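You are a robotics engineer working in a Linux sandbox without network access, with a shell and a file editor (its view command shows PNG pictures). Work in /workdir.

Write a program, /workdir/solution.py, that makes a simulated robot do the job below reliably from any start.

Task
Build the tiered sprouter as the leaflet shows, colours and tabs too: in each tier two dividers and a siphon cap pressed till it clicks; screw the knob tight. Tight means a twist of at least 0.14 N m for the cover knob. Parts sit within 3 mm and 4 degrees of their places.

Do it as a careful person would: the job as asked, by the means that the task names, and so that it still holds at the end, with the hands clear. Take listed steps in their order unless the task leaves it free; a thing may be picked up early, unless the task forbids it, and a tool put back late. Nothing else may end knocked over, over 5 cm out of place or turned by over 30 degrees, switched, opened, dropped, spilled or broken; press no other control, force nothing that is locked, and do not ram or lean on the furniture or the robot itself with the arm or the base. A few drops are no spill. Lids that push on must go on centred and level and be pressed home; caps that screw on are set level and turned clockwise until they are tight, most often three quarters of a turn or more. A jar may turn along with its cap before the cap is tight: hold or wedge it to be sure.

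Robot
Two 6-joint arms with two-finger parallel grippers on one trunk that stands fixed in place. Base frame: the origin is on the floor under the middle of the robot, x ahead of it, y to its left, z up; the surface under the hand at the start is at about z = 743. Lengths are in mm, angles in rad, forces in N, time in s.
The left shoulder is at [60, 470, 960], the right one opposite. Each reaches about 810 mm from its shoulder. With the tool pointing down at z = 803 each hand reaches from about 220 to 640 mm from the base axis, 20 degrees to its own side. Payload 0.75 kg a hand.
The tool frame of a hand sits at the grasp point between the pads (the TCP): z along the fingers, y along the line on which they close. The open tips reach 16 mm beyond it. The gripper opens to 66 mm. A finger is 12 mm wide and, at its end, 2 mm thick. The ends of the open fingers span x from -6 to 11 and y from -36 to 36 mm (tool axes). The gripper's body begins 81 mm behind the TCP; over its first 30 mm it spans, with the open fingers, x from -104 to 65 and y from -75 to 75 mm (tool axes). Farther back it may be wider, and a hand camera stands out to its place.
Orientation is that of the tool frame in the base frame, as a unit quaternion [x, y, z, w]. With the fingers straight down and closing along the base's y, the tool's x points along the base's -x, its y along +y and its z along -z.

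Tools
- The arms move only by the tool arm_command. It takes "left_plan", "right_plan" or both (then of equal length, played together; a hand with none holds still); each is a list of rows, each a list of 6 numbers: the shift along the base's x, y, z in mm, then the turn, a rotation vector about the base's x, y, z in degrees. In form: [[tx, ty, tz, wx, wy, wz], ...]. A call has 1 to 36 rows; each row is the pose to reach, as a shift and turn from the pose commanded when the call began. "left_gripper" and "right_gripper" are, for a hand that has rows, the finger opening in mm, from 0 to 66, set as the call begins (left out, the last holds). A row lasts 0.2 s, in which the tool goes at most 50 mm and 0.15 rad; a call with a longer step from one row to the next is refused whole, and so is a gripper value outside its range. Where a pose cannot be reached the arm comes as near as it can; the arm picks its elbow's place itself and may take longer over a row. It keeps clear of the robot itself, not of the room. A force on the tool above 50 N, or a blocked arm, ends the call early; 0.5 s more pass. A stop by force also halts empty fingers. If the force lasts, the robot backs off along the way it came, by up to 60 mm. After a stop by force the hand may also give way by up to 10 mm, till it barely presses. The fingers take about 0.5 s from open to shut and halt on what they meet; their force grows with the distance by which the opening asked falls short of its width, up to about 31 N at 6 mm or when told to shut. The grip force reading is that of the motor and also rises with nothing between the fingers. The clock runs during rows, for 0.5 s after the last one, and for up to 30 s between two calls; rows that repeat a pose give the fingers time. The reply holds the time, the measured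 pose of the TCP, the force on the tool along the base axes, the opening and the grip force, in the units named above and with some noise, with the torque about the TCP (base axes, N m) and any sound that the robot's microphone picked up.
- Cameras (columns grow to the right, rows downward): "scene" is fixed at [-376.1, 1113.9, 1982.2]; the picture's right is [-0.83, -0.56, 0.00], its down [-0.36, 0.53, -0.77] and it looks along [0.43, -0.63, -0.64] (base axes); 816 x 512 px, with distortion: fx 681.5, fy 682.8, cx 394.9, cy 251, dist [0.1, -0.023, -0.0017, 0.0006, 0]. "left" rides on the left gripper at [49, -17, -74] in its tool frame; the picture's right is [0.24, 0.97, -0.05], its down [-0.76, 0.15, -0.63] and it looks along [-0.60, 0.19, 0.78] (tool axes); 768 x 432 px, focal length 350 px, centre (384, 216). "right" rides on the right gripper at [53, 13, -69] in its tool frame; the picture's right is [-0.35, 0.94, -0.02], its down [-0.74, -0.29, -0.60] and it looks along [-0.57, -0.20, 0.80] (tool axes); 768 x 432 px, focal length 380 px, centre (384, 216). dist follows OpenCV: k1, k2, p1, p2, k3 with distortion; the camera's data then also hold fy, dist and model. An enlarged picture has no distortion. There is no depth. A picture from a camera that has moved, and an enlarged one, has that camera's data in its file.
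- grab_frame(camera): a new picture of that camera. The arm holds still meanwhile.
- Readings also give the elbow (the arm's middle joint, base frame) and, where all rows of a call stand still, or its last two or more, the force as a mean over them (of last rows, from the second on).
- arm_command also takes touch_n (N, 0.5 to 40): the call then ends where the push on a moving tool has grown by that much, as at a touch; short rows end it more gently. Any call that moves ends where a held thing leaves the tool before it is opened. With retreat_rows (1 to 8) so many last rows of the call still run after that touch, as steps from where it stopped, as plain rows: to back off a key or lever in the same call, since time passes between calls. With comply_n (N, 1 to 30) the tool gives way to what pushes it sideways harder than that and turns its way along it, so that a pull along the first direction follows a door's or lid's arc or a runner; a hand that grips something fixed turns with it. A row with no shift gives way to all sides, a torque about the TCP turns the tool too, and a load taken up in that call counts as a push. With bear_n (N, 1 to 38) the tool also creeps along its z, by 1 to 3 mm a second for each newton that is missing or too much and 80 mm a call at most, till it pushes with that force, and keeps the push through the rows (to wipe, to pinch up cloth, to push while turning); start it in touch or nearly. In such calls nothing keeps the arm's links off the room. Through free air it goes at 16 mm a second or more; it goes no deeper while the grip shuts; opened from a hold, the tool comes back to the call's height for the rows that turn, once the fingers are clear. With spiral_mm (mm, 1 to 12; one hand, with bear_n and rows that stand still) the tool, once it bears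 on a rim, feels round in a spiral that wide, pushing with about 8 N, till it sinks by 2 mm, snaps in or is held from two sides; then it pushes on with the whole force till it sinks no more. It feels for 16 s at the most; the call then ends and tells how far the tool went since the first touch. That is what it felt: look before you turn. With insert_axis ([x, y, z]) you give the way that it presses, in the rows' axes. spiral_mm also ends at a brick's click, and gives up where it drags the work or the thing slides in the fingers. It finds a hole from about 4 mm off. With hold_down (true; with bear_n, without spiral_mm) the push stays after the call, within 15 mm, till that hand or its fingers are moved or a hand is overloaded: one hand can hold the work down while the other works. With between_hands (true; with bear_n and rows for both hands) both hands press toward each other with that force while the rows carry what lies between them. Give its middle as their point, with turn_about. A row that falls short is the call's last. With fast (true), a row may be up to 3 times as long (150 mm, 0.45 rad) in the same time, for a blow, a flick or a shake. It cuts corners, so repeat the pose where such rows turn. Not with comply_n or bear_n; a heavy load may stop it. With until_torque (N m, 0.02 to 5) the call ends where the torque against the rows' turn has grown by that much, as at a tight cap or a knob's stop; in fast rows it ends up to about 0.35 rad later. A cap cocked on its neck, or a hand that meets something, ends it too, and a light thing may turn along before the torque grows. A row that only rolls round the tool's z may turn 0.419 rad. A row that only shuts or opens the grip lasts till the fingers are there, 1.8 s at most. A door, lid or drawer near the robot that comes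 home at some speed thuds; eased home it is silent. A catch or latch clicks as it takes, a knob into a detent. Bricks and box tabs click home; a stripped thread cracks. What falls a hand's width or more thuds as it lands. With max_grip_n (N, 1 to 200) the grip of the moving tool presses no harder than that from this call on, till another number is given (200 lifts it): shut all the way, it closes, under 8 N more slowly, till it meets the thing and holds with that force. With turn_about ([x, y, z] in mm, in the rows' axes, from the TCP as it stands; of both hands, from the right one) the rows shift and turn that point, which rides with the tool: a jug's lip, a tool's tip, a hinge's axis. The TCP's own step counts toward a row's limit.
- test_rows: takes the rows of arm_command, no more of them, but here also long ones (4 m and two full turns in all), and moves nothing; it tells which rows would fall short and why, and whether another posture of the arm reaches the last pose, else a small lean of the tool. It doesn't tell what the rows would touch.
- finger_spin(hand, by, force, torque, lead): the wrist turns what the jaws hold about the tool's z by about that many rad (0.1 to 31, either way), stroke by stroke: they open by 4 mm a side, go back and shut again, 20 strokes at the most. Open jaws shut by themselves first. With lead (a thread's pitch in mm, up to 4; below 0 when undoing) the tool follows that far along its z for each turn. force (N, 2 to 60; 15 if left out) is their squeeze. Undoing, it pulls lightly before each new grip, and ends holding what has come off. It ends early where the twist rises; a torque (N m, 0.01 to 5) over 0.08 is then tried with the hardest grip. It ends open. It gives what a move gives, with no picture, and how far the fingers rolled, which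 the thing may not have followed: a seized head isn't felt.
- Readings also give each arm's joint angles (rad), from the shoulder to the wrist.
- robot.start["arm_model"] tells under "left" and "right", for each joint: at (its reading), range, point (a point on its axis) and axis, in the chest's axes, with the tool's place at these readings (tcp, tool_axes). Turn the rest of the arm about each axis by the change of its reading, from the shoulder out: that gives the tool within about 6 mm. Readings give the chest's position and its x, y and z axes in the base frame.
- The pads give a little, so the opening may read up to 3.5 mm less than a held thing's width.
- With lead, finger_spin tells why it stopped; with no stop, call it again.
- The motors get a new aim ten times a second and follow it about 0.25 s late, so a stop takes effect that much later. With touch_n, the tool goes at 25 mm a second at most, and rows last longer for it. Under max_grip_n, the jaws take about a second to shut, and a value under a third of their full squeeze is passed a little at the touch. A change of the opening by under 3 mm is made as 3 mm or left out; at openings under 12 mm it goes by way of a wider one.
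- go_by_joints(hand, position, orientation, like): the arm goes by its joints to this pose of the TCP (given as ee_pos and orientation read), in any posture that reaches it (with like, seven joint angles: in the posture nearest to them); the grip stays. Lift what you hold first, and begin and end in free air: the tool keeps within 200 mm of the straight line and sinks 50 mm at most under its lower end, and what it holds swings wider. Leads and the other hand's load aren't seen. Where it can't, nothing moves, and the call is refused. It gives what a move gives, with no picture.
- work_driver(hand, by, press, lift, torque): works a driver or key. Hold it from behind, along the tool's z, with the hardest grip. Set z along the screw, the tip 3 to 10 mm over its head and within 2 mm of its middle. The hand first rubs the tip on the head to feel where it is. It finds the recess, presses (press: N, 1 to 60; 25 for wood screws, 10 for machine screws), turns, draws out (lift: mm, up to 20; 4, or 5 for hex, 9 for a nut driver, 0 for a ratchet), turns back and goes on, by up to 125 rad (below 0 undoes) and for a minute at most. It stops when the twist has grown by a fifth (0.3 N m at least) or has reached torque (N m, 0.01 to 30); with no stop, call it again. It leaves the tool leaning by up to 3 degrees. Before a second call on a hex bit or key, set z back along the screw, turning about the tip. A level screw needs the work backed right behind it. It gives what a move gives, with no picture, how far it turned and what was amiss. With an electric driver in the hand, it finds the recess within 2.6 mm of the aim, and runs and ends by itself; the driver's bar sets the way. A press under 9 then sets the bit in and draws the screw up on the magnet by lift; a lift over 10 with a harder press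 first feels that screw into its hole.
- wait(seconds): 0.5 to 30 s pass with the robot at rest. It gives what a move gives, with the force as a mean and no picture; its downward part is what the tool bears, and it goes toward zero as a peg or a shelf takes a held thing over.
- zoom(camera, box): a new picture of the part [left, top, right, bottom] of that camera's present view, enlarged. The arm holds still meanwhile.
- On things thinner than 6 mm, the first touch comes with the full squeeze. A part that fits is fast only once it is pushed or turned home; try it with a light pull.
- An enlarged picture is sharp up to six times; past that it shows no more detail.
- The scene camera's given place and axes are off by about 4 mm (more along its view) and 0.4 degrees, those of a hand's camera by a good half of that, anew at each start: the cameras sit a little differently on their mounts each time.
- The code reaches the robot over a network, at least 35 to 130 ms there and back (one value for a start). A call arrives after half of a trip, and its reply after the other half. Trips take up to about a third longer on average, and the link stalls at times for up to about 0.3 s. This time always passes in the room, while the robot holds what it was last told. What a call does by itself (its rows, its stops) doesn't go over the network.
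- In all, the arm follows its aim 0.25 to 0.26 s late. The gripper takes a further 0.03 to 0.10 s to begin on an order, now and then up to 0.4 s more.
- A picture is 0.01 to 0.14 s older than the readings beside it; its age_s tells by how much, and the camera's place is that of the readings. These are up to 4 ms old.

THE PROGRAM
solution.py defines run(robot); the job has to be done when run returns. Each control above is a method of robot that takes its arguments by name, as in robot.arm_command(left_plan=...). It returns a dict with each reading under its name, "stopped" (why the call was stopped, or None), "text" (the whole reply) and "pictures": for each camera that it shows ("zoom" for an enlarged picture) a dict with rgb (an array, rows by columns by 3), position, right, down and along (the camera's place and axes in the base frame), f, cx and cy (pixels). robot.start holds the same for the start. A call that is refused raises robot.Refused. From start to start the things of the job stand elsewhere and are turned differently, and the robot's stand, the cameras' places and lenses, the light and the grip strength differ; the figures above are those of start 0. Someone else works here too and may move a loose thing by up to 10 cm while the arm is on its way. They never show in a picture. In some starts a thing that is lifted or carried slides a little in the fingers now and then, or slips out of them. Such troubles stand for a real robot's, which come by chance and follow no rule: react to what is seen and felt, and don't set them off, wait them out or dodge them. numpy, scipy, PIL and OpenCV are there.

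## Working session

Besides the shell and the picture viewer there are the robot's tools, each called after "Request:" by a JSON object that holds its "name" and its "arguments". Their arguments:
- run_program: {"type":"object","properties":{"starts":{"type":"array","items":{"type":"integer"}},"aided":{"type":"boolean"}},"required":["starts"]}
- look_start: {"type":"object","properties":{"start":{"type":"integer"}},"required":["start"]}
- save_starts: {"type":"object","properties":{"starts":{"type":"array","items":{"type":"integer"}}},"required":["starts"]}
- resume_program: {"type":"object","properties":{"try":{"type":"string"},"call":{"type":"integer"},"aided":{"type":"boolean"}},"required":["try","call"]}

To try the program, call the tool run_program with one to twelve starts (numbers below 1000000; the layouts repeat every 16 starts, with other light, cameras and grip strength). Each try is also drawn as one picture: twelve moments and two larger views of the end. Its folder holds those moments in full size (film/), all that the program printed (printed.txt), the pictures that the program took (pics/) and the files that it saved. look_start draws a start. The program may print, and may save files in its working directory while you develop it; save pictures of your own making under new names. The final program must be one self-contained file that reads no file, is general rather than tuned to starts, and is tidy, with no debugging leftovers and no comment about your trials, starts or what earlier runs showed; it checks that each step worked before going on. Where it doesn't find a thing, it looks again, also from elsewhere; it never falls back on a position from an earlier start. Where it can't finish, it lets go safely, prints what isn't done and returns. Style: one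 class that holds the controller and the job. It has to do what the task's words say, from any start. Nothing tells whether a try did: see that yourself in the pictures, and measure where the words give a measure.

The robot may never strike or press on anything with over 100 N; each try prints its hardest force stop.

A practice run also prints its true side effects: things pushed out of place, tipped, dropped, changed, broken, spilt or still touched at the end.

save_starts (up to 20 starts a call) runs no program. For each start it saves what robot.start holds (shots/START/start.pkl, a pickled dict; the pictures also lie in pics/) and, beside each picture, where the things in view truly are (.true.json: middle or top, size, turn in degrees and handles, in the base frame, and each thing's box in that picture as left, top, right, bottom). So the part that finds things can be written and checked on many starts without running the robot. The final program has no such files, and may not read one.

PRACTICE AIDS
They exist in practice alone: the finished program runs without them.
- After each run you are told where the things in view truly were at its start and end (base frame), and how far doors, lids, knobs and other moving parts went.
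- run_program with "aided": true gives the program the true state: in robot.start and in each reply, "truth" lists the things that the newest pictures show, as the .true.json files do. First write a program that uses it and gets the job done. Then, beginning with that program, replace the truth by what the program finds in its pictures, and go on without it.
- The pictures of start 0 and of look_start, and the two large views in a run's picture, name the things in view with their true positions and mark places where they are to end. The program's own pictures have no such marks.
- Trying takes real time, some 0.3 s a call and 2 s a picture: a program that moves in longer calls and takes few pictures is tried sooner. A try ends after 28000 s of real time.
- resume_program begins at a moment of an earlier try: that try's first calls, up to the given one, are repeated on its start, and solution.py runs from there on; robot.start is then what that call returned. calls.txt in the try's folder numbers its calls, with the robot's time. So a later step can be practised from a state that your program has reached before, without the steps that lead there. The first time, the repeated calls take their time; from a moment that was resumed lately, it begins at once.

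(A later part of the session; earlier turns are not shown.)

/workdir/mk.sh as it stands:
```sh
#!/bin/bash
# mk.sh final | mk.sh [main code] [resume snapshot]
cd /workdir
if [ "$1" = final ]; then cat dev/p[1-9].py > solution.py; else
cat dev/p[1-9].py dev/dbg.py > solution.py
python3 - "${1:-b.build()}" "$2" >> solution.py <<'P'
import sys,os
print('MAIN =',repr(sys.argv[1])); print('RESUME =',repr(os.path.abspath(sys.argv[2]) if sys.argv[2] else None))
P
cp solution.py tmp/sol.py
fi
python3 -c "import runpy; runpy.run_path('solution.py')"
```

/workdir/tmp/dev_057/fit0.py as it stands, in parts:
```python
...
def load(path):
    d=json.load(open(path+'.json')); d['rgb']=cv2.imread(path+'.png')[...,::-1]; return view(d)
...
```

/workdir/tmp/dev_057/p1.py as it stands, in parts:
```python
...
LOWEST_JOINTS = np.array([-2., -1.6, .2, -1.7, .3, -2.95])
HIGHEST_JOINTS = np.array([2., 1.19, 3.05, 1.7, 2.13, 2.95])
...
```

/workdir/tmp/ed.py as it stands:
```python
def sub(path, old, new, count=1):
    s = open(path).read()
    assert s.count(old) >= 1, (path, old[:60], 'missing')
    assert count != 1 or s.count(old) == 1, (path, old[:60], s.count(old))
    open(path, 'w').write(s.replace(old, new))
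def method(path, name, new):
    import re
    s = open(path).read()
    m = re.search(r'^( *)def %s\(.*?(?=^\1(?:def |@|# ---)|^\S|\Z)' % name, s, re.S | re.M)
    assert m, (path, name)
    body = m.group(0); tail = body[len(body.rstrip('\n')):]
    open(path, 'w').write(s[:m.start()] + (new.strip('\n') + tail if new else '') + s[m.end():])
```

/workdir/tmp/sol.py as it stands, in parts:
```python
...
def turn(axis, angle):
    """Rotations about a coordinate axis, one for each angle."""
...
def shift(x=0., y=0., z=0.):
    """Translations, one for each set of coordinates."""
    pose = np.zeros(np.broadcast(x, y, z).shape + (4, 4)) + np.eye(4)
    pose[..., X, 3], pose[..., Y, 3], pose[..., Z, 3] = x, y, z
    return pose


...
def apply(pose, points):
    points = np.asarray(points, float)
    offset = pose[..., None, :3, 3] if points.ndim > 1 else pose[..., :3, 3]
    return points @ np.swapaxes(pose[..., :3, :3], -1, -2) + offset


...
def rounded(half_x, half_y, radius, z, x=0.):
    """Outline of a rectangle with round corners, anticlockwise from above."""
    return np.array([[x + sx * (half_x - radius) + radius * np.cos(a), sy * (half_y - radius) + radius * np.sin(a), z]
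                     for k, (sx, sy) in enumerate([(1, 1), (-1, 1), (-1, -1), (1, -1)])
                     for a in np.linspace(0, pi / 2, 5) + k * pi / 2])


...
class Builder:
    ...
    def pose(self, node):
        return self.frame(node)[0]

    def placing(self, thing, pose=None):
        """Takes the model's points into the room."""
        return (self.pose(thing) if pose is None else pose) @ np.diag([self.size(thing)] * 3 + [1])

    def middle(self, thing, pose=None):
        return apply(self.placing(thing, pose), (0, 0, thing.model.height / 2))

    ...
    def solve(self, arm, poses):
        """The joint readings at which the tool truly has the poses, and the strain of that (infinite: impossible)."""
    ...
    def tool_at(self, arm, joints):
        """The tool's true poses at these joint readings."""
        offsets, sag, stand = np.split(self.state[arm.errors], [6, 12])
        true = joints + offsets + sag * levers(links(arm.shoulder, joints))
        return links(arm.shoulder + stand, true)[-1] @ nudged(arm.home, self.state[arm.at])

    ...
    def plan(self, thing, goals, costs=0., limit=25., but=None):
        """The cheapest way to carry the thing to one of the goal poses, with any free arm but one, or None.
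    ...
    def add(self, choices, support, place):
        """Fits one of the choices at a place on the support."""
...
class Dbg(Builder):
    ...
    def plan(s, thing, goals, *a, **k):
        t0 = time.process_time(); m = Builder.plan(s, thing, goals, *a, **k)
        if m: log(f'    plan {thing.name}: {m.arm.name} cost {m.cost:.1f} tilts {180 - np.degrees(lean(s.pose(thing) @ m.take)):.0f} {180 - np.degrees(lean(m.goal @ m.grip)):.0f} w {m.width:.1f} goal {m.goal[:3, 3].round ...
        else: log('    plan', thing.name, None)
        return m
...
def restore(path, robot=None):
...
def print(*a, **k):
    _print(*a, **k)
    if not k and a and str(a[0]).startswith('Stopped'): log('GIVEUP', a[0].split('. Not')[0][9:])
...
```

View /workdir/tmp/a.png

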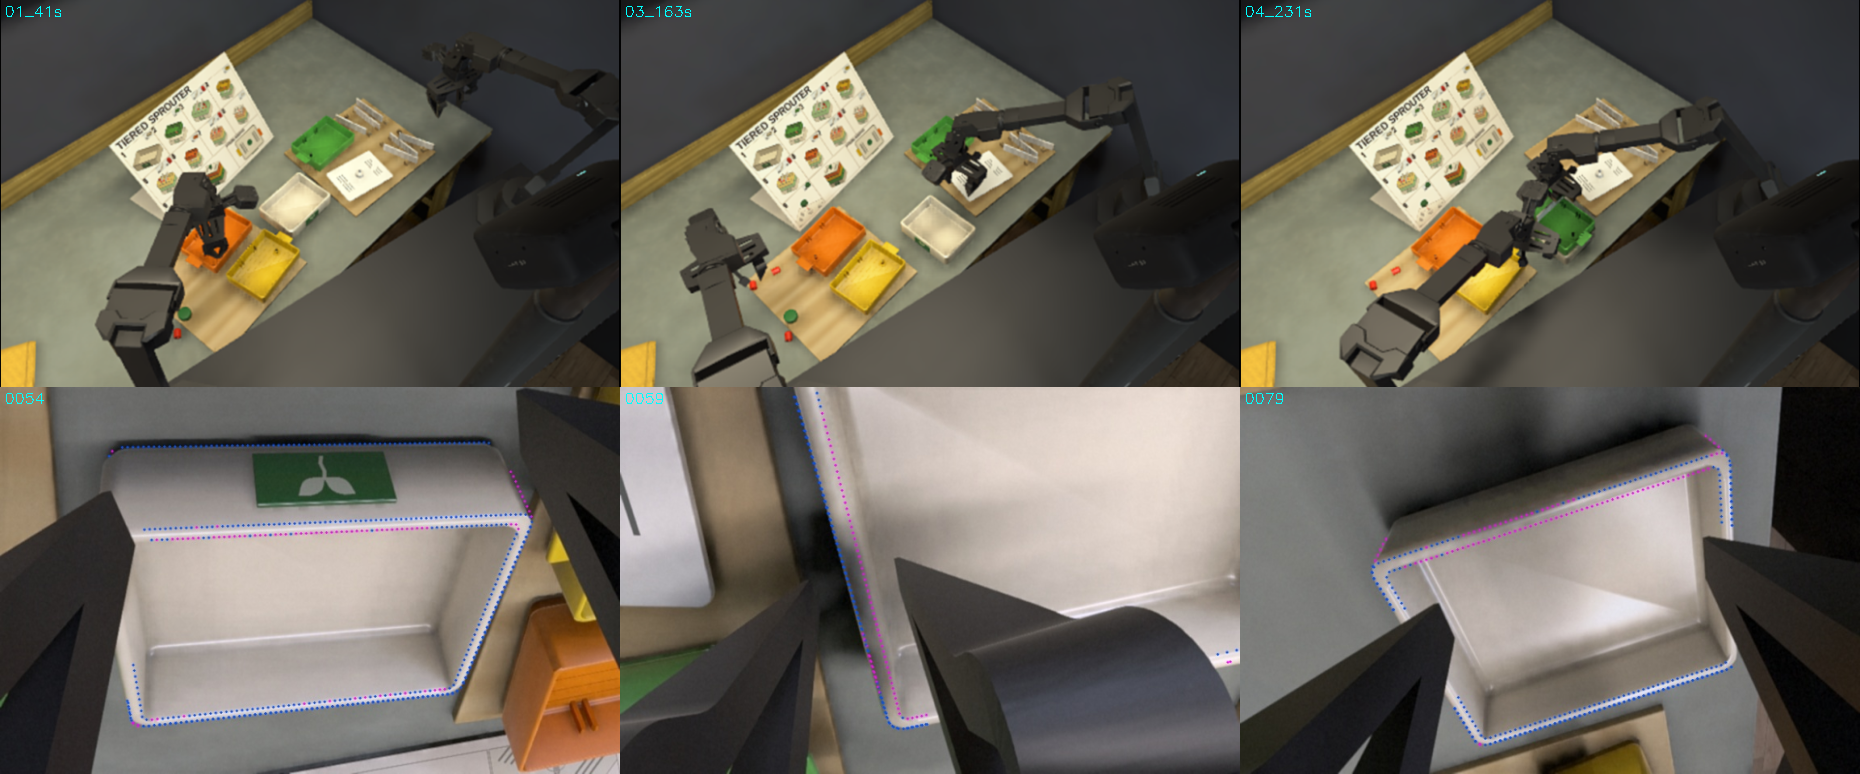

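```bash
cd /workdir && cat dev/p3.py
```

```text
    # ------------------------------------------------------------ moving

    def read(self, reply):
        """Takes in a reply's readings. The farther a hand has moved, the less is known of its remaining error."""
        self.reply = reply
        self.sounds += str(reply.get('heard') or '')
        for arm in self.arms:
            joints = np.delete(reply[f'{arm.name}_joint angles'], 2) * SENSES[arm.name]
            frames = links(arm.shoulder, joints)
            slopes = tool_slopes(frames)[:3]
            miss = reply[f'{arm.name}_ee_pos'] - frames[-1][:3, 3]
            joints += slopes.T @ np.linalg.solve(slopes @ slopes.T + 2e4 * np.eye(3), miss)
            if arm.joints is not None:
                kept = np.exp(-norm((joints - arm.joints) * (2, 2, 1.5, 1, 1, .5)))
                self.state[arm.at] *= kept
                self.covariance[arm.at] *= kept
                self.covariance[:, arm.at] *= kept
                self.covariance[arm.at, arm.at] += (1 - kept ** 2) * (self.doubt * WANDER) ** 2
            arm.joints, arm.load = joints, levers(frames)
            arm.width, arm.force = reply[f'{arm.name}_width'], np.array(reply[f'{arm.name}_force'])
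            for side, finger in arm.fingers.items():
                finger.home = shift(y=side * arm.width / 2)

    def other(self, arm):
        return self.right if arm is self.left else self.left

    def solve(self, arm, poses):
        """The joint readings at which the tool truly has the poses, and the strain of that (infinite: impossible)."""
        offsets, sag, stand = np.split(self.state[arm.errors], [6, 12])
        joints, stretch = joints_for(arm.shoulder + stand, poses @ inv(nudged(arm.home, self.state[arm.at])))
        joints = joints - offsets - sag * levers(links(arm.shoulder, joints))
        room = np.minimum(joints - LOWEST_JOINTS, HIGHEST_JOINTS - joints).min(-1)
        strain = 2.5 * ramp(stretch, STRETCH - 28, STRETCH) ** 2 + ramp(room, .25, 0) ** 2 + .02 * joints[..., 5] ** 2
        return joints, np.where((stretch < STRETCH) & (room > 0), strain, np.inf)

    def tool_at(self, arm, joints):
        """The tool's true poses at these joint readings."""
        offsets, sag, stand = np.split(self.state[arm.errors], [6, 12])
        true = joints + offsets + sag * levers(links(arm.shoulder, joints))
        return links(arm.shoulder + stand, true)[-1] @ nudged(arm.home, self.state[arm.at])

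    def send(self, arm, aims, **options):
        """Commands a row for each set of joint angles, with more between them where a step would be too long.

        A stop leaves both arms commanded to about where they are, and a row that falls short does so to this arm; the
        next free move shows how far off that is.
        """
        rows = []
        for start, end in zip([arm.aim, *aims], aims):
            poses = links(arm.shoulder, np.linspace(start, end, int(abs(end - start).max() / .17) + 2))[-1]
            steps = np.array([change_between(*pair) for pair in zip(poses, poses[1:])])
            count = len(steps) * max(norm(steps[:, :3], axis=1).max() / 48, norm(steps[:, 3:], axis=1).max() / .145)
            rows += list(np.linspace(start, end, int(count) + 2)[1:])
        for first in range(0, len(rows), 36):
            chunk = np.array([arm.aim, *rows[first:first + 36]])
            origin, *poses = links(arm.shoulder, chunk)[-1]
            plan = [(change_between(origin, pose) * np.repeat([1, 180 / pi], 3)).tolist() for pose in poses]
            self.read(self.robot.arm_command(**{f'{arm.name}_plan': plan}, **options))
            arm.aim = chunk[-1]
            if self.reply['stopped'] or 'out of reach' in self.reply['text']:
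                for one in self.arms if self.reply['stopped'] else [arm]:
                    one.aim, one.adrift = one.joints.copy(), True
                return False
        return True

    def go_by_joints(self, arm, joints):
        """Moves the arm in a way that leaves it with a commanded pose that is known exactly."""
        pose = links(arm.shoulder, joints)[-1]
        self.read(self.robot.go_by_joints(hand=arm.name, position=pose[:3, 3].tolist(),
                                          orientation=Rotation.from_matrix(pose[:3, :3]).as_quat().tolist(),
                                          like=np.insert(joints * SENSES[arm.name], 2, 0).tolist()))
        arm.aim, arm.adrift = joints, False

    def follow(self, arm, waypoints, pace=1., opening=None, free=True):
        """Goes through joint readings, commanding each joint as far off as its sag and friction need.

        The pace is a share of the top speed. A move that is free of contact refines what is known of the friction.
        """
        path = np.array([arm.joints, *waypoints])
        poses = links(arm.shoulder, path)[-1]
        steps = [change_between(start, end) for start, end in zip(poses, poses[1:])]
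        spans = [max(norm(step[:3]) / 44, norm(step[3:]) / .135, abs(change).max() / .16, 1e-3)
                 for step, change in zip(steps, np.diff(path, axis=0))]
        marks = np.r_[0, np.cumsum(spans)]
        times, speed = [marks[-1]], .05
        while times[-1] > speed:
            times.append(times[-1] - speed)
            speed = min(2.6 * speed, pace)
        times = np.array([0, *times[::-1]])
        rows = np.transpose([np.interp(times, marks, joint) for joint in path.T])
        legs = np.diff(path, axis=0)[np.clip(np.searchsorted(marks, times) - 1, 0, len(steps) - 1)]
        lag, aims = arm.joints - arm.aim, []
        for row, leg, up, down in zip(rows, legs, *(resting_lags(arm.shoulder, rows) + arm.bias[:, None])):
            lag = np.select([leg > 1e-9, leg < -1e-9], [up, down], np.clip(lag, .8 * up + .2 * down, .2 * up + .8 * down))
            aims.append(row - lag)
        options = {}
        if opening is not None and opening != arm.opening:
            arm.opening, options = opening, {f'{arm.name}_gripper': float(opening), 'max_grip_n': 200}
        finished = self.send(arm, [*aims, aims[-1]], **options)
        miss = arm.joints - path[-1]
        free = free and finished and norm(arm.force) < 16
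        if free and (arm.adrift or (abs(miss).max() > .05 and arm.held is not self.base)):
            arm.aim, arm.adrift = arm.aim + miss, True
        elif free and abs(miss).max() < .04:
            moved = np.array([legs[-1] > 1e-9, legs[-1] < -1e-9])
            arm.bias = np.clip(arm.bias + (.5 * moved + .15 * moved[::-1]) * miss, -.02, .02)
        return finished

    def economical(self, arm, pose):
        """Joint readings for a pose, leaving still those joints whose coarse steps would do more harm than good."""
        joints = self.solve(arm, pose)[0]
        slopes = tool_slopes(links(arm.shoulder, joints)) / np.array([.3, .3, 1., .008, .008, .005])[:, None]
        best = (np.inf, None)
        for moving in np.indices((2,) * 6).reshape(6, -1).T.astype(bool):
            change = np.zeros(6)
            change[moving] = np.linalg.lstsq(slopes[:, moving], slopes @ (joints - arm.joints), rcond=None)[0]
            cost = ((slopes @ (joints - arm.joints - change)) ** 2).sum() + ((.0011 * slopes[:, moving]) ** 2).sum()
            best = min(best, (cost, change), key=lambda choice: choice[0])
        return arm.joints + best[1]

    def glide(self, arm, pose, pace=.35, tries=1, tolerance=.5, **options):
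        """A short straight move, repeated till the tool is over the place to within the tolerance."""
        for attempt in range(tries):
            miss = change_between(self.pose(arm), pose)
            joints = self.economical(arm, pose)
            close = norm(miss[:2]) < tolerance and abs(miss[Z]) < 3 * tolerance and norm(miss[3:]) < .03 * tolerance
            if attempt and (close or (joints == arm.joints).all()):
                break
            if abs(joints - arm.joints).max() < .8:
                self.follow(arm, [joints], pace, **options)
            if self.reply['stopped']:
                break

    def grip(self, arm, opening, force=200):
        arm.opening = opening
        return self.send(arm, [arm.aim] * (2 if force == 200 else 6), max_grip_n=force,
                         **{f'{arm.name}_gripper': float(opening)})

    def sink(self, arm, depth):
        """Lowers the tool by the shoulder alone, which doesn't thrust it aside when it meets something."""
        slope = tool_slopes(links(arm.shoulder, arm.joints))[Z, 1]
        return self.follow(arm, [arm.joints - (0, depth / slope, 0, 0, 0, 0)], .05, free=False)

    def bear(self, arm, push, easing=.6):
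        """Bends the joints' springs so that the tool, which touches something, reads so many N down and less sideways."""
        lacking = ((0, 0, push) - arm.force) * (easing, easing, 1)
        bend = -lacking @ tool_slopes(links(arm.shoulder, arm.joints))[:3] / STIFFNESS
        return self.send(arm, arm.aim + np.outer((.5, 1, 1, 1, 1), bend))

    def stir(self, arm, radius, toward):
        """Commands the tool, wagging a little, once round a small circle whose middle drifts by a shift."""
        joints, angles = [0, 1, 4], np.r_[around(8), 0]
        slopes = tool_slopes(links(arm.shoulder, arm.joints))[:3, joints]
        bends = np.zeros((len(angles) + 3, 6))
        bends[:, joints] = np.outer(ramp(np.arange(len(bends)), -1, 4), np.linalg.solve(slopes, toward))
        bends[:-3, 0] += radius * np.cos(angles) / norm(slopes[:, 0])
        bends[:-3, 4] += .7 * radius * np.sin(angles) / HAND
        bends[:-3, 5] += radius * np.sin(2 * angles) / 150
        return self.send(arm, arm.aim + bends)

    def beyond(self, points, *more):
        """How far points lie beyond the area over which the parts are spread, widened to take in some more corners."""
        corners = [apply(self.placing(t), t.model.corners)[:, :2] for t in self.known() if t.parent not in self.arms]
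        corners = np.vstack([self.area, *corners])
        self.area = corners[ConvexHull(corners).vertices]
        sides = ConvexHull(np.vstack([self.area, *more])).equations
        return (points[..., :2] @ sides[:, :2].T + sides[:, 2]).max(-1)

    @staticmethod
    def distance_to(mask, points):
        """How far points lie from the cells of the ground map that the mask marks."""
        distances = MAP_CELL * (np.minimum(cv2.distanceTransform((~mask).astype('u1'), cv2.DIST_L2, 5), 500) - .5)
        cells = np.clip(np.rint((points[..., :2] - MAP_LOW) / MAP_CELL), 0, np.array(mask.shape) - 1).astype(int)
        return distances[cells[..., X], cells[..., Y]]

    def clearance(self, arm, poses, opening, load=None, but=None):
        """For each tool pose: the room round the fingers and their load, under them, round the rest of the arm, and
        toward the other hand."""
        spheres = hand_spheres(opening, arm.camera.home)
        if load:
            held = apply(inv(self.pose(arm)) @ self.placing(load), load.model.corners)
            pairs = np.random.default_rng(0).integers(len(held), size=(2, 150))
            spheres = np.vstack([spheres, np.pad(np.vstack([held, held[pairs].mean(0)]), ((0, 0), (0, 1)))])
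        forearm = apply(links(arm.shoulder, joints_for(arm.shoulder, poses)[0])[3], block((-70, -140), (0,), (0,)))
        points, radii = np.hstack([apply(poses, spheres[:, :3]), forearm]), np.r_[spheres[:, 3], 32, 32]
        height = points[..., Z] - self.level(self.table)
        beside = np.where(height < 6, self.distance_to(self.ground_votes.argmax(0) == BOARD, points), np.inf)
        room = np.where(radii > 0, height - 9, beside)
        outside = self.beyond(points, FORECOURT) - 15
        room = np.minimum(room, np.where(outside > -radii, np.maximum(.45 * height - .9 * outside, height - 290), np.inf))
        pedestal = (abs(points - arm.shoulder * (1, 1, 0)) - (108, 74, 892)).max(-1)
        platform = np.maximum(points[..., X] - 177, points[..., Z] - 837)
        side_wall = points[..., Y] - min(self.area[:, Y].min() - 145, self.right.shoulder[Y] - 90)
        room = np.min([room, pedestal, platform, side_wall], 0)
        reaching_in = but is self.fallen
        for thing in self.known():
            if thing is not load and thing is not but:
                near = norm(points - self.middle(thing), axis=-1) < 1.1 * thing.model.radius + radii + 40
                gaps = gap_to(thing.model, apply(inv(self.placing(thing)), points[near]), not (thing.fitted or reaching_in))
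                room[near] = np.minimum(room[near], gaps * self.size())
        room -= radii
        other, apart = self.other(arm), np.inf
        body = np.vstack([hand_spheres(0, other.camera.home)[:9], [0, 0, -25, 35 + other.width / 2]])
        for pose in [] if but else [self.pose(other), *other.bound_for]:
            gaps = norm(points[..., None, :] - apply(pose, body[:, :3]), axis=-1) - body[:, 3] - 15
            apart = np.minimum(apart, (gaps.min(-1) - radii).min(-1))
        return Record(fingers=room[:, radii == 0].min(-1), under=height[:, radii == 0].min(-1) - 12,
                      body=room[:, radii > 0].min(-1), apart=apart)

    def route(self, arm, pose, opening):
        """The lowest way to a pose that clears everything, or else the best one. The heavy base is kept low."""
        start, goal = self.pose(arm), self.solve(arm, pose)[0]
        lifts = [0] if arm.held is self.base else [0, 20, 40, 65, 95, 130, 170, 220, 280]
        best = Record(lack=np.inf)
        for z in np.add(min(start[Z, 3], pose[Z, 3]), lifts):
            lifted = [self.solve(arm, shift(z=z - end[Z, 3]) @ end)[0] for end in (start, pose) if z > end[Z, 3] + 5]
            waypoints = np.clip([*lifted, goal], LOWEST_JOINTS - .05, HIGHEST_JOINTS + .02)
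            steps = np.vstack([np.linspace(a, b, int(abs(b - a).max() / .04) + 2)
                               for a, b in zip([arm.joints, *waypoints], waypoints)])
            poses = self.tool_at(arm, steps)
            room = self.clearance(arm, poses, max(arm.width, opening or 0), arm.held)
            rooms = np.array([room.fingers, room.under, room.body, room.apart])
            out, back = (norm(poses[:, :2, 3] - poses[end, :2, 3], axis=1) + 60 * norm(steps[:, 3:] - steps[end, 3:], axis=1)
                         for end in (0, -1))
            wanted = np.minimum(np.minimum(rooms[:, :1] + .4 * out, rooms[:, -1:] + .4 * back) - 3, 22)
            lacks = np.maximum(wanted - rooms, 0).max(1)
            if lacks @ (4, 4, 4, 1) < best.lack - 4:
                best = Record(lack=lacks @ (4, 4, 4, 1), waypoints=waypoints, hindered=lacks[-1] > 15)
            if best.lack < 4:
                break
        return best

    def travel(self, arm, pose, opening=None):
        """Goes to a pose through free air; the other hand makes way if it has to. False if the load is lost."""
        other, arm.parked = self.other(arm), False
        for attempt in range(3):
            route = self.route(arm, pose, opening)
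            if (attempt or route.hindered or route.lack > 40) and not (other.parked or other.held):
                self.park(other)
                route = self.route(arm, pose, opening)
            goal = route.waypoints[-1]
            finished = self.follow(arm, route.waypoints, .5 if arm.held is self.base else 1, opening)
            if not self.reply['stopped'] and (finished or attempt == 2 or abs(arm.joints - goal).max() < .2):
                for joints in (goal, arm.joints):
                    with suppress(self.robot.Refused):
                        if arm.adrift:
                            self.go_by_joints(arm, joints - np.mean(resting_lags(arm.shoulder, joints), 0))
                return True
            if arm.held:
                self.grip(arm, 0)
                if not self.holding(arm.move):
                    return False
            self.glide(arm, shift(z=40) @ self.pose(arm))
        raise RuntimeError(f'the {arm.name} arm is blocked')

    def vantage(self, arm, point, distance, elevation, bearing=None, details=None):
        """A free pose from which the arm's camera sees the point between the fingers, or None.

        The details are points that the other hand should not hide when it gets to where it is bound for.
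        """
        bearings, elevations, stretches = np.meshgrid(around(36), elevation + np.array([0, -7, 7, -14, 14, -25]),
                                                      (1, 1.2, 1.5))
        poses = (shift(*point) @ turn(Z, bearings) @ turn(Y, radians(elevations - 90)) @ DOWN
                 @ shift(z=-distance * stretches) @ inv(arm.gaze))
        joints, cost = self.solve(arm, poses)
        cost += abs(elevations - elevation) / 10 + 3 * (stretches - 1) + .6 * abs(joints - arm.joints).max(-1)
        if bearing is not None:
            swings = np.arccos(np.cos(bearings[..., None] - bearing)).min(-1)
            cost += 4 * swings if details is None else 2.5 * swings ** 2
        if details is not None:
            rays = unit(apply(poses, arm.camera.home[:3, 3])[..., None, :] - details)
            middles = apply(self.other(arm).bound_for[0], BULK[:, :3]) - details[:, None]
            gaps = norm(np.cross(rays[..., None, :], middles), axis=-1) - BULK[:, 3]
            cost += 5 * ramp(gaps.min(-1), 10, -5).mean(-1)
        order = np.argsort(cost, None)[:np.isfinite(cost).sum()]
        for batch in np.array_split(order, len(order) // 12 + 1):
            choices = poses.reshape(-1, 4, 4)[batch]
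            room = self.clearance(arm, choices, OPEN)
            for pose in choices[np.min([room.fingers, room.under, room.body, room.apart], 0) > 18]:
                return pose
        return None

    def view_from(self, arm, point, distance, elevation, bearing=None, details=None):
        pose = self.vantage(arm, point, distance, elevation, bearing, details)
        return pose is not None and self.travel(arm, pose, OPEN)

    def park(self, arm):
        """Takes the hand out of the way, to in front of its shoulder."""
        opening, arm.parked = None if arm.held else OPEN, True
        pose = shift(*arm.shoulder * (1, .94, 1) + (290, 0, 40)) @ DOWN
        self.follow(arm, self.route(arm, pose, opening).waypoints, opening=opening)
```

```bash
cd /workdir/tmp && cat > mv.py <<'E'
import sys,glob,pickle,os; os.environ['OFFLINE']='1'
from sol import *
for d in sorted(sum((glob.glob(f'/workdir/runs/{r}*') for r in sys.argv[1:]),[])):
    last={}; out=[]
    for f in sorted(glob.glob(f'{d}/snap/[0-9]*.pkl')):
        m=pickle.load(open(f,'rb'))[1]
        for t in m.get('truth') or []:
            if 'board' in t['name']:
                c=np.r_[t['centre'],t['yaw']]; n=t['name']
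                if n in last and abs(c-last[n]).max()>3.5: out.append(f'{n[0]}@{f[-8:-4]} {(c-last[n])[[0,1,3]]}'); last[n]=c
                last.setdefault(n,c)
    print(d[-12:],*out)
E
python3 mv.py 057 059; grep -h "plan base" ../runs/05[79]_*/log.txt | cut -c1-120; grep -n -A8 "^def nudged\|^def change_between" ../dev/p1.py; sed -n 268,278p ../dev/p1.py
```

```text
057_start131
057_start134 s@0081 [-1. 26. -1.]
057_start135
057_start136
057_start137
057_start138
059_start139
059_start140
059_start141
059_start142
059_start143
059_start144 s@0541 [-1.  4.  1.]
059_start145 s@0072 [14. 25. -1.]
059_start146
059_start147
059_start148
059_start149
059_start150 s@0075 [ 5. 27. -4.] s@0386 [ 0.  7. -1.]
    plan base: left cost 11.5 tilts 0 0 w 5.7 goal [370.  20. 737.] lean 0 yaw 0 cpu 0.0
    plan base: right cost 10.7 tilts 0 0 w 5.9 goal [350. -40. 739.] lean 0 yaw -165 cpu 0.0
    plan base: right cost 14.3 tilts 0 0 w 5.5 goal [390. -50. 743.] lean 0 yaw 90 cpu 0.0
    plan base: left cost 3.9 tilts 8 8 w 5.7 goal [380.  60. 741.] lean 0 yaw -30 cpu 0.0
    plan base: left cost 3.0 tilts 0 0 w 5.7 goal [350.  30. 741.] lean 0 yaw -15 cpu 0.0
    plan base: right cost 7.3 tilts 0 0 w 5.7 goal [350. -20. 740.] lean 0 yaw -105 cpu 0.0
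    plan base: left cost 2.6 tilts 0 0 w 5.3 goal [340.  40. 742.] lean 0 yaw 150 cpu 0.0
    plan base: left cost 6.3 tilts 0 0 w 5.3 goal [410.  70. 733.] lean 0 yaw 165 cpu 0.0
    plan base: right cost 6.9 tilts 0 0 w 5.2 goal [330. -10. 739.] lean 0 yaw -15 cpu 0.1
    plan base: left cost 2.3 tilts 0 0 w 5.3 goal [350.  50. 737.] lean 0 yaw -30 cpu 0.0
    plan base: right cost 5.4 tilts 0 0 w 5.6 goal [320. -10. 745.] lean 0 yaw 0 cpu 0.0
    plan base: left cost 2.8 tilts 0 0 w 5.5 goal [350.  40. 743.] lean 0 yaw 150 cpu 0.0
    plan base: right cost 8.1 tilts 0 0 w 5.9 goal [350. -20. 734.] lean 0 yaw -15 cpu 0.0
    plan base: right cost 7.9 tilts 0 0 w 5.8 goal [340. -20. 745.] lean 0 yaw 180 cpu 0.0
    plan base: left cost 13.0 tilts 0 0 w 5.7 goal [370.  20. 736.] lean 0 yaw 0 cpu 0.0
    plan base: right cost 7.2 tilts 0 0 w 5.8 goal [340. -20. 738.] lean 0 yaw 165 cpu 0.0
    plan base: left cost 3.5 tilts 0 0 w 5.7 goal [370.  40. 739.] lean 0 yaw 165 cpu 0.0
    plan base: right cost 10.8 tilts 0 0 w 5.9 goal [350. -40. 740.] lean 0 yaw -165 cpu 0.0
55:def nudged(pose, change):
56-    """The pose shifted by change[:3] and turned about its own origin by change[3:]."""
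57-    moved = pose.copy()
58-    moved[:3, 3] += change[:3]
59-    moved[:3, :3] = cv2.Rodrigues(np.array(change[3:], float))[0] @ pose[:3, :3]
60-    return moved
61-
62-
63:def change_between(start, end):
64-    return np.r_[end[:3, 3] - start[:3, 3], Rotation.from_matrix(end[:3, :3] @ start[:3, :3].T).as_rotvec()]
65-
66-
67-def apply(pose, points):
68-    points = np.asarray(points, float)
69-    offset = pose[..., None, :3, 3] if points.ndim > 1 else pose[..., :3, 3]
70-    return points @ np.swapaxes(pose[..., :3, :3], -1, -2) + offset
71-
TAB = block(np.linspace(80, 90, 4), np.linspace(-16, 16, 8), (35.5,))

BASE = shape(
    'base',
    [border(rounded(77.6, 57.6, 5.6, 41.6)), border(rounded(72.9, 52.9, 3, 41.6)[::-1], sure=False),
     outline(np.vstack([slab(77.3, 57.3, 6, 0, 20, 6), slab(78, 58, 6, 20, 42, 1.5)]), sure=False)],
    tray(78, 58, 5, 4, 5, 42) + [block((-72, 72), (-52, 52), (0, 4))], ridges=tray(78, 58, 5, 42, 42, 42)[1:],
    stances=[UPRIGHT], twins=BOTH_WAYS, cell=2.5, yaws=around(90)[:45], gates=(), across=5.5, gape=26.,
    grips=pinches(product(BOTH_WAYS, [shift(0, 55.3, 19), shift(75.3, 0, 19) @ turn(Z, pi / 2)], BOTH_WAYS), TILTS))
TIER = shape(
    'tier',
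```

```bash
cd /workdir/tmp && cat > t23.py <<'E'
import sys,glob,pickle,os; os.environ['OFFLINE']='1'
from sol import *
import sol
B=sol.Builder
for d in sorted(glob.glob('/workdir/runs/05[79]_*')):
    boards={}
    for f in sorted(glob.glob(f'{d}/snap/[0-9]*.pkl'))[:20]:
        for t in pickle.load(open(f,'rb'))[1].get('truth') or []:
            if 'board' in t['name'] or 'base' in t['name']: boards.setdefault(t['name'],t)
    b,m=restore(glob.glob(d+'/snap/place_base_*')[0])
    off=b.middle(b.base)-boards.pop('sprouter base')['centre']
    sites,costs=b.sites(); mv=B.plan(b,b.base,sites,costs); arm=mv.arm
    q0=b.solve(arm,b.pose(b.base)@mv.take)[0]; q1=b.solve(arm,mv.goal@mv.grip)[0]
    P=b.tool_at(arm,np.linspace(q0,q1,21))@inv(mv.grip)
    C=P.copy(); C[:,:3,3]=np.linspace(P[0,:3,3],P[-1,:3,3],21)
    out=[]
    for Q in (P,C):
        pts=apply(b.placing(b.base,Q),rounded(78,58,6,0)).reshape(-1,3)-off
        for n,t in sorted(boards.items()):
            l=apply(inv(shift(*t['centre'])@turn(Z,radians(t['yaw']))),pts)[:,:2]
            out.append(round((np.array(t['size'][:2])/2-abs(l)).min(1).max()))
    print('>',d[-12:],arm.name,'roll',round(np.degrees(q1[5]-q0[5])),'joint',out[:2],'centred',out[2:],'reach',np.isfinite(b.solve(arm,C@mv.grip)[1]).all(),'dev',norm(P[:,:3,3]-C[:,:3,3],axis=1).max().round(), 'z',(P[:,2,3]-C[:,2,3]).min().round())
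E
python3 t23.py | grep '^>'
```

```text
> 057_start131 left roll 67 joint [-49, -14] centred [-51, -12] reach True dev 10.0 z 0.0
> 057_start134 right roll 112 joint [-18, 29] centred [-7, -2] reach True dev 39.0 z 0.0
> 057_start135 right roll -34 joint [-67, -28] centred [-67, -30] reach True dev 9.0 z 0.0
> 057_start136 left roll 49 joint [-29, -34] centred [-29, -34] reach True dev 11.0 z -0.0
> 057_start137 left roll 86 joint [-23, -18] centred [-25, -18] reach True dev 14.0 z -0.0
> 057_start138 right roll -2 joint [-34, -25] centred [-34, -25] reach True dev 1.0 z 0.0
> 059_start139 left roll -95 joint [-88, -45] centred [-107, -45] reach True dev 24.0 z 0.0
> 059_start140 left roll -75 joint [-56, -14] centred [-60, -13] reach True dev 19.0 z -0.0
> 059_start141 right roll 6 joint [-56, -27] centred [-56, -27] reach True dev 4.0 z 0.0
> 059_start142 left roll -36 joint [-32, -29] centred [-33, -29] reach True dev 3.0 z -0.0
> 059_start143 right roll -37 joint [-49, -1] centred [-49, -6] reach True dev 6.0 z 0.0
> 059_start144 left roll -41 joint [-66, -19] centred [-72, -19] reach True dev 8.0 z 0.0
> 059_start145 right roll 119 joint [-29, 27] centred [-25, 2] reach True dev 38.0 z -0.0
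> 059_start146 right roll 74 joint [-30, -6] centred [-30, -16] reach True dev 16.0 z -0.0
> 059_start147 left roll 67 joint [-49, -14] centred [-51, -12] reach True dev 10.0 z 0.0
> 059_start148 right roll 11 joint [-80, -26] centred [-80, -28] reach True dev 3.0 z 0.0
> 059_start149 left roll 34 joint [-44, -30] centred [-44, -30] reach True dev 3.0 z -0.0
> 059_start150 right roll 112 joint [-18, 30] centred [-8, -2] reach True dev 39.0 z -0.0
```

```bash
cd /workdir && grep -n "_JOINTS =" dev/p1.py; cat > tmp/e.py <<'E'
from ed import *
sub('dev/p3.py','''    def route(self, arm, pose, opening):
''','''    def level_way(self, arm, goal):
        """Waypoints toward joint readings, on which the middle of the load goes straight while it turns."""
        poses = self.tool_at(arm, np.linspace(arm.joints, goal, 6))
        middles = apply(poses @ inv(poses[0]), self.middle(arm.held))
        poses[:, :3, 3] += np.linspace(middles[0], middles[-1], len(poses)) - middles
        joints, strain = self.solve(arm, poses[1:-1])
        return joints[np.isfinite(strain)]

    def route(self, arm, pose, opening):
''')
sub('dev/p3.py','''        lifts = [0] if arm.held is self.base else [0, 20, 40, 65, 95, 130, 170, 220, 280]
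        best = Record(lack=np.inf)
        for z in np.add(min(start[Z, 3], pose[Z, 3]), lifts):
            lifted = [self.solve(arm, shift(z=z - end[Z, 3]) @ end)[0] for end in (start, pose) if z > end[Z, 3] + 5]
            waypoints = np.clip([*lifted, goal], LOWEST_JOINTS - .05, HIGHEST_JOINTS + .02)
''','''        arches = ([self.solve(arm, shift(z=z - end[Z, 3]) @ end)[0] for end in (start, pose) if z > end[Z, 3] + 5]
                  for z in np.add(min(start[Z, 3], pose[Z, 3]), [0, 20, 40, 65, 95, 130, 170, 220, 280]))
        best = Record(lack=np.inf)
        for way in [self.level_way(arm, goal)] if arm.held is self.base else arches:
            waypoints = np.clip([*way, goal], LOWEST_JOINTS - .05, HIGHEST_JOINTS + .02)
''')
E
PYTHONPATH=tmp python3 tmp/e.py; ./mk.sh; W=170 tmp/lg.sh 059_start146 672 760 1 | grep -v "glide\|^  #\[" | head -50;  W=170 tmp/lg.sh 059_start146 56 80 2 | head -30
```

```text
108:LOWEST_JOINTS = np.array([-2., -1.6, .2, -1.7, .3, -2.95])
109:HIGHEST_JOINTS = np.array([2., 1.19, 3.05, 1.7, 2.13, 2.95])
#672 t=1001 add ['knob'] cover [0.0, 0.0, 21.0]
#672 t=1001 inspect knob
    plan knob: left cost 2.2 tilts 15 16 w 31.5 goal [338. -23. 914.] lean 0 yaw 76 cpu 0.0
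#675 t=1010 pick .
    #683 grip (0,) w 30.6 N 33.0 F [ 1.3 -0.8  3.4]
#684 t=1022 seat . 0
    watch True off [-1.4 -2.1 34. ] [-1.6  0.3 -0.3] 
#688 t=1028 thread . 10 1
#688 t=1028 line_up . 16 [0.0, 0.0, 0.0] False
    watch True off [ 0.5 -0.6 15.3] [-0.3 -0.2 -0.2] 
    watch True off [-0.  -0.   9.7] [-0.5 -0.2  0.2] 
#695 t=1033 knob_caught .
  #699 knob_caught FAILED
    #699 past 10 False: h 9.2 top 9.3 -> 9.3 off [ 0.2 -0.1] -> [-0.1 -0. ]
#699 t=1037 line_up . 16 [0.0, 0.0, 0.0] True
    watch True off [ 0.4 -0.6 16.1] [-0.9 -0.1 -0.1] 
    watch True off [-0.6  0.4  9.8] [-0.2 -0.1 -0. ] 
#711 t=1048 knob_caught .
  #716 knob_caught FAILED
    #716 past 10 False: h 9.2 top 9.4 -> 12.9 off [0.5 0.4] -> [ 1.1 -0.2]
#716 t=1053 line_up . 16 [0.0, 1.0, 0.0] True
    watch True off [ 0.4 -0.6 15.4] [-0.8 -0.  -0.1] 
    watch True off [0.1 0.4 9.7] [0.1 0.2 0.2] 
#725 t=1060 knob_caught .
  #729 knob_caught FAILED
    #729 past 10 False: h 9.3 top 9.5 -> 11.6 off [ 0.5 -0.3] -> [ 1.3 -0.4]
#729 t=1064 line_up . 16 [0.0, -1.0, 0.0] True
    watch True off [-1.1 -0.1 15.9] [-0.6  0.2  0.1] 
    watch True off [-1.8  0.6  9.8] [ 0.2  0.1 -0. ] 
#739 t=1072 knob_caught .
  #743 knob_caught FAILED
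    #743 past 10 False: h 9.3 top 9.5 -> 9.2 off [1.6 1.4] -> [1.7 1. ]
#743 t=1076 line_up . 16 [1.0, 0.0, 0.0] True
    watch True off [ 0.  -1.2 19.4] [-0.9 -0.1 -0. ] 
    watch True off [-1.2 -1.3  7.5] [-1.3 -0.   0.2] 
    #751 past 10 True: h 6.5 top 6.7 -> 7.5 off [-0.1  0.8] -> [-0.4  1.7]
#751 t=1083 screw .
    #753 grip ((49.46804452182032),) w 49.5 N 0.1 F [-2.3  3.2  0.6]
#754 t=1088 approach .
    watch_knob True h 5.7 shear [0.8 1.3] tool off [ 0.4 -0.4 46.2] [2.  1.1]
  #[56] r base: q 0.56 sc 0.48 sh 0.30 su 16 at [470. -39. 768.] err [-0.4  8.5 -3.3] yaw 3.9 tilt 0.0/0
    glide x3 off [ 0.3 -0.3 -0.6] [-0.  -0.4 -0. ] F [-1.2 -1.7  1. ] w 26.0
    #60 grip (0,) w 6.0 N 33.2 F [-0.3 -0.6  0. ]
    glide x1 off [-2.  -1.9 -7.9] [-0.2  0.2  0. ] F [ 7.8  7.  -8. ] w 6.0
#61 t=135 set_down . [340.0, -20.0, 745.0]
    route lack 70 hindered False
#61 t=135 park left
    route lack 70 hindered False
    glide x1 off [-2.7 -3.8 -2.3] [-0.6  0.3  0.1] F [-4.2 -8.1  0.4] w 6.0
    glide x1 off [0.4 0.  2.5] [ 0.5 -0.6 -0.1] F [-1.1 -2.6  8.7] w 6.0
#65 t=145 let_go . frame 1 [340.0, -20.0, 745.0] [3.0, 3.0, 0.5, 0.0, 0.0, 0.05]
    #67 grip ((26.273545327589876),) w 26.0 N 0.0 F [-1.4 -4.6 -0.1]
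    glide x1 off [0.4 0.7 0.8] [ 0.4 -0.2  0.1] F [ 0.4  1.1 -4.4] w 26.0
    #69 grip (66.0,) w 66.0 N 0.0 F [ 0.2  0.1 -4.2]
  #[70] r base: q 0.68 sc 0.59 sh 0.37 su 3 at [340. -16. 767.] err [-1.   4.6 -4. ] yaw -1.2 tilt 0.3/0
#70 t=150 lose base
  #70 set_down FAILED
#70 t=150 search ['base'] .
#70 t=150 view_from right [340.0, -20.0, 753.86] 330 68
  #[72] r yellow tier: q 0.93 sc 0.68 sh 0.88 su 1 at [388. 212. 774.] err [-1.3  4.8 -3.5] yaw 0.3 tilt 0.1/0
  #[72] r green tier: q 0.05 sc 0.43 sh 0.52 su 0 at [544. 208. 775.] err [-0.6  6.4 -3.4] yaw 0.0 tilt 0.1/0
  #[72] r base: q 0.97 sc 0.91 sh 0.88 su 1 at [341. -18. 767.] err [-0.1  3.  -3.6] yaw -179.9 tilt 0.0/0
#72 t=153 inspect base
#72 t=153 view_from right [340.02, -75.1, 767.43] 260 45 1.56
  #[74] r base: q 0.91 sc 0.87 sh 0.90 su 1 at [341. -18. 767.] err [ 0.1  2.9 -3.8] yaw -179.8 tilt 0.0/0
    mark base 0.0 1.0 flip 
#74 t=159 view_from right [340.39, -75.12, 767.27] 260 45 1.86
  #[76] r base: q 0.76 sc 0.80 sh 0.82 su 1 at [341. -16. 767.] err [ 0.1  4.7 -3.8] yaw 0.3 tilt 0.0/0
    mark base 1.0 2.0  
#76 t=161 view_from right [341.13, -17.21, 767.2] 240 55 0.32
```

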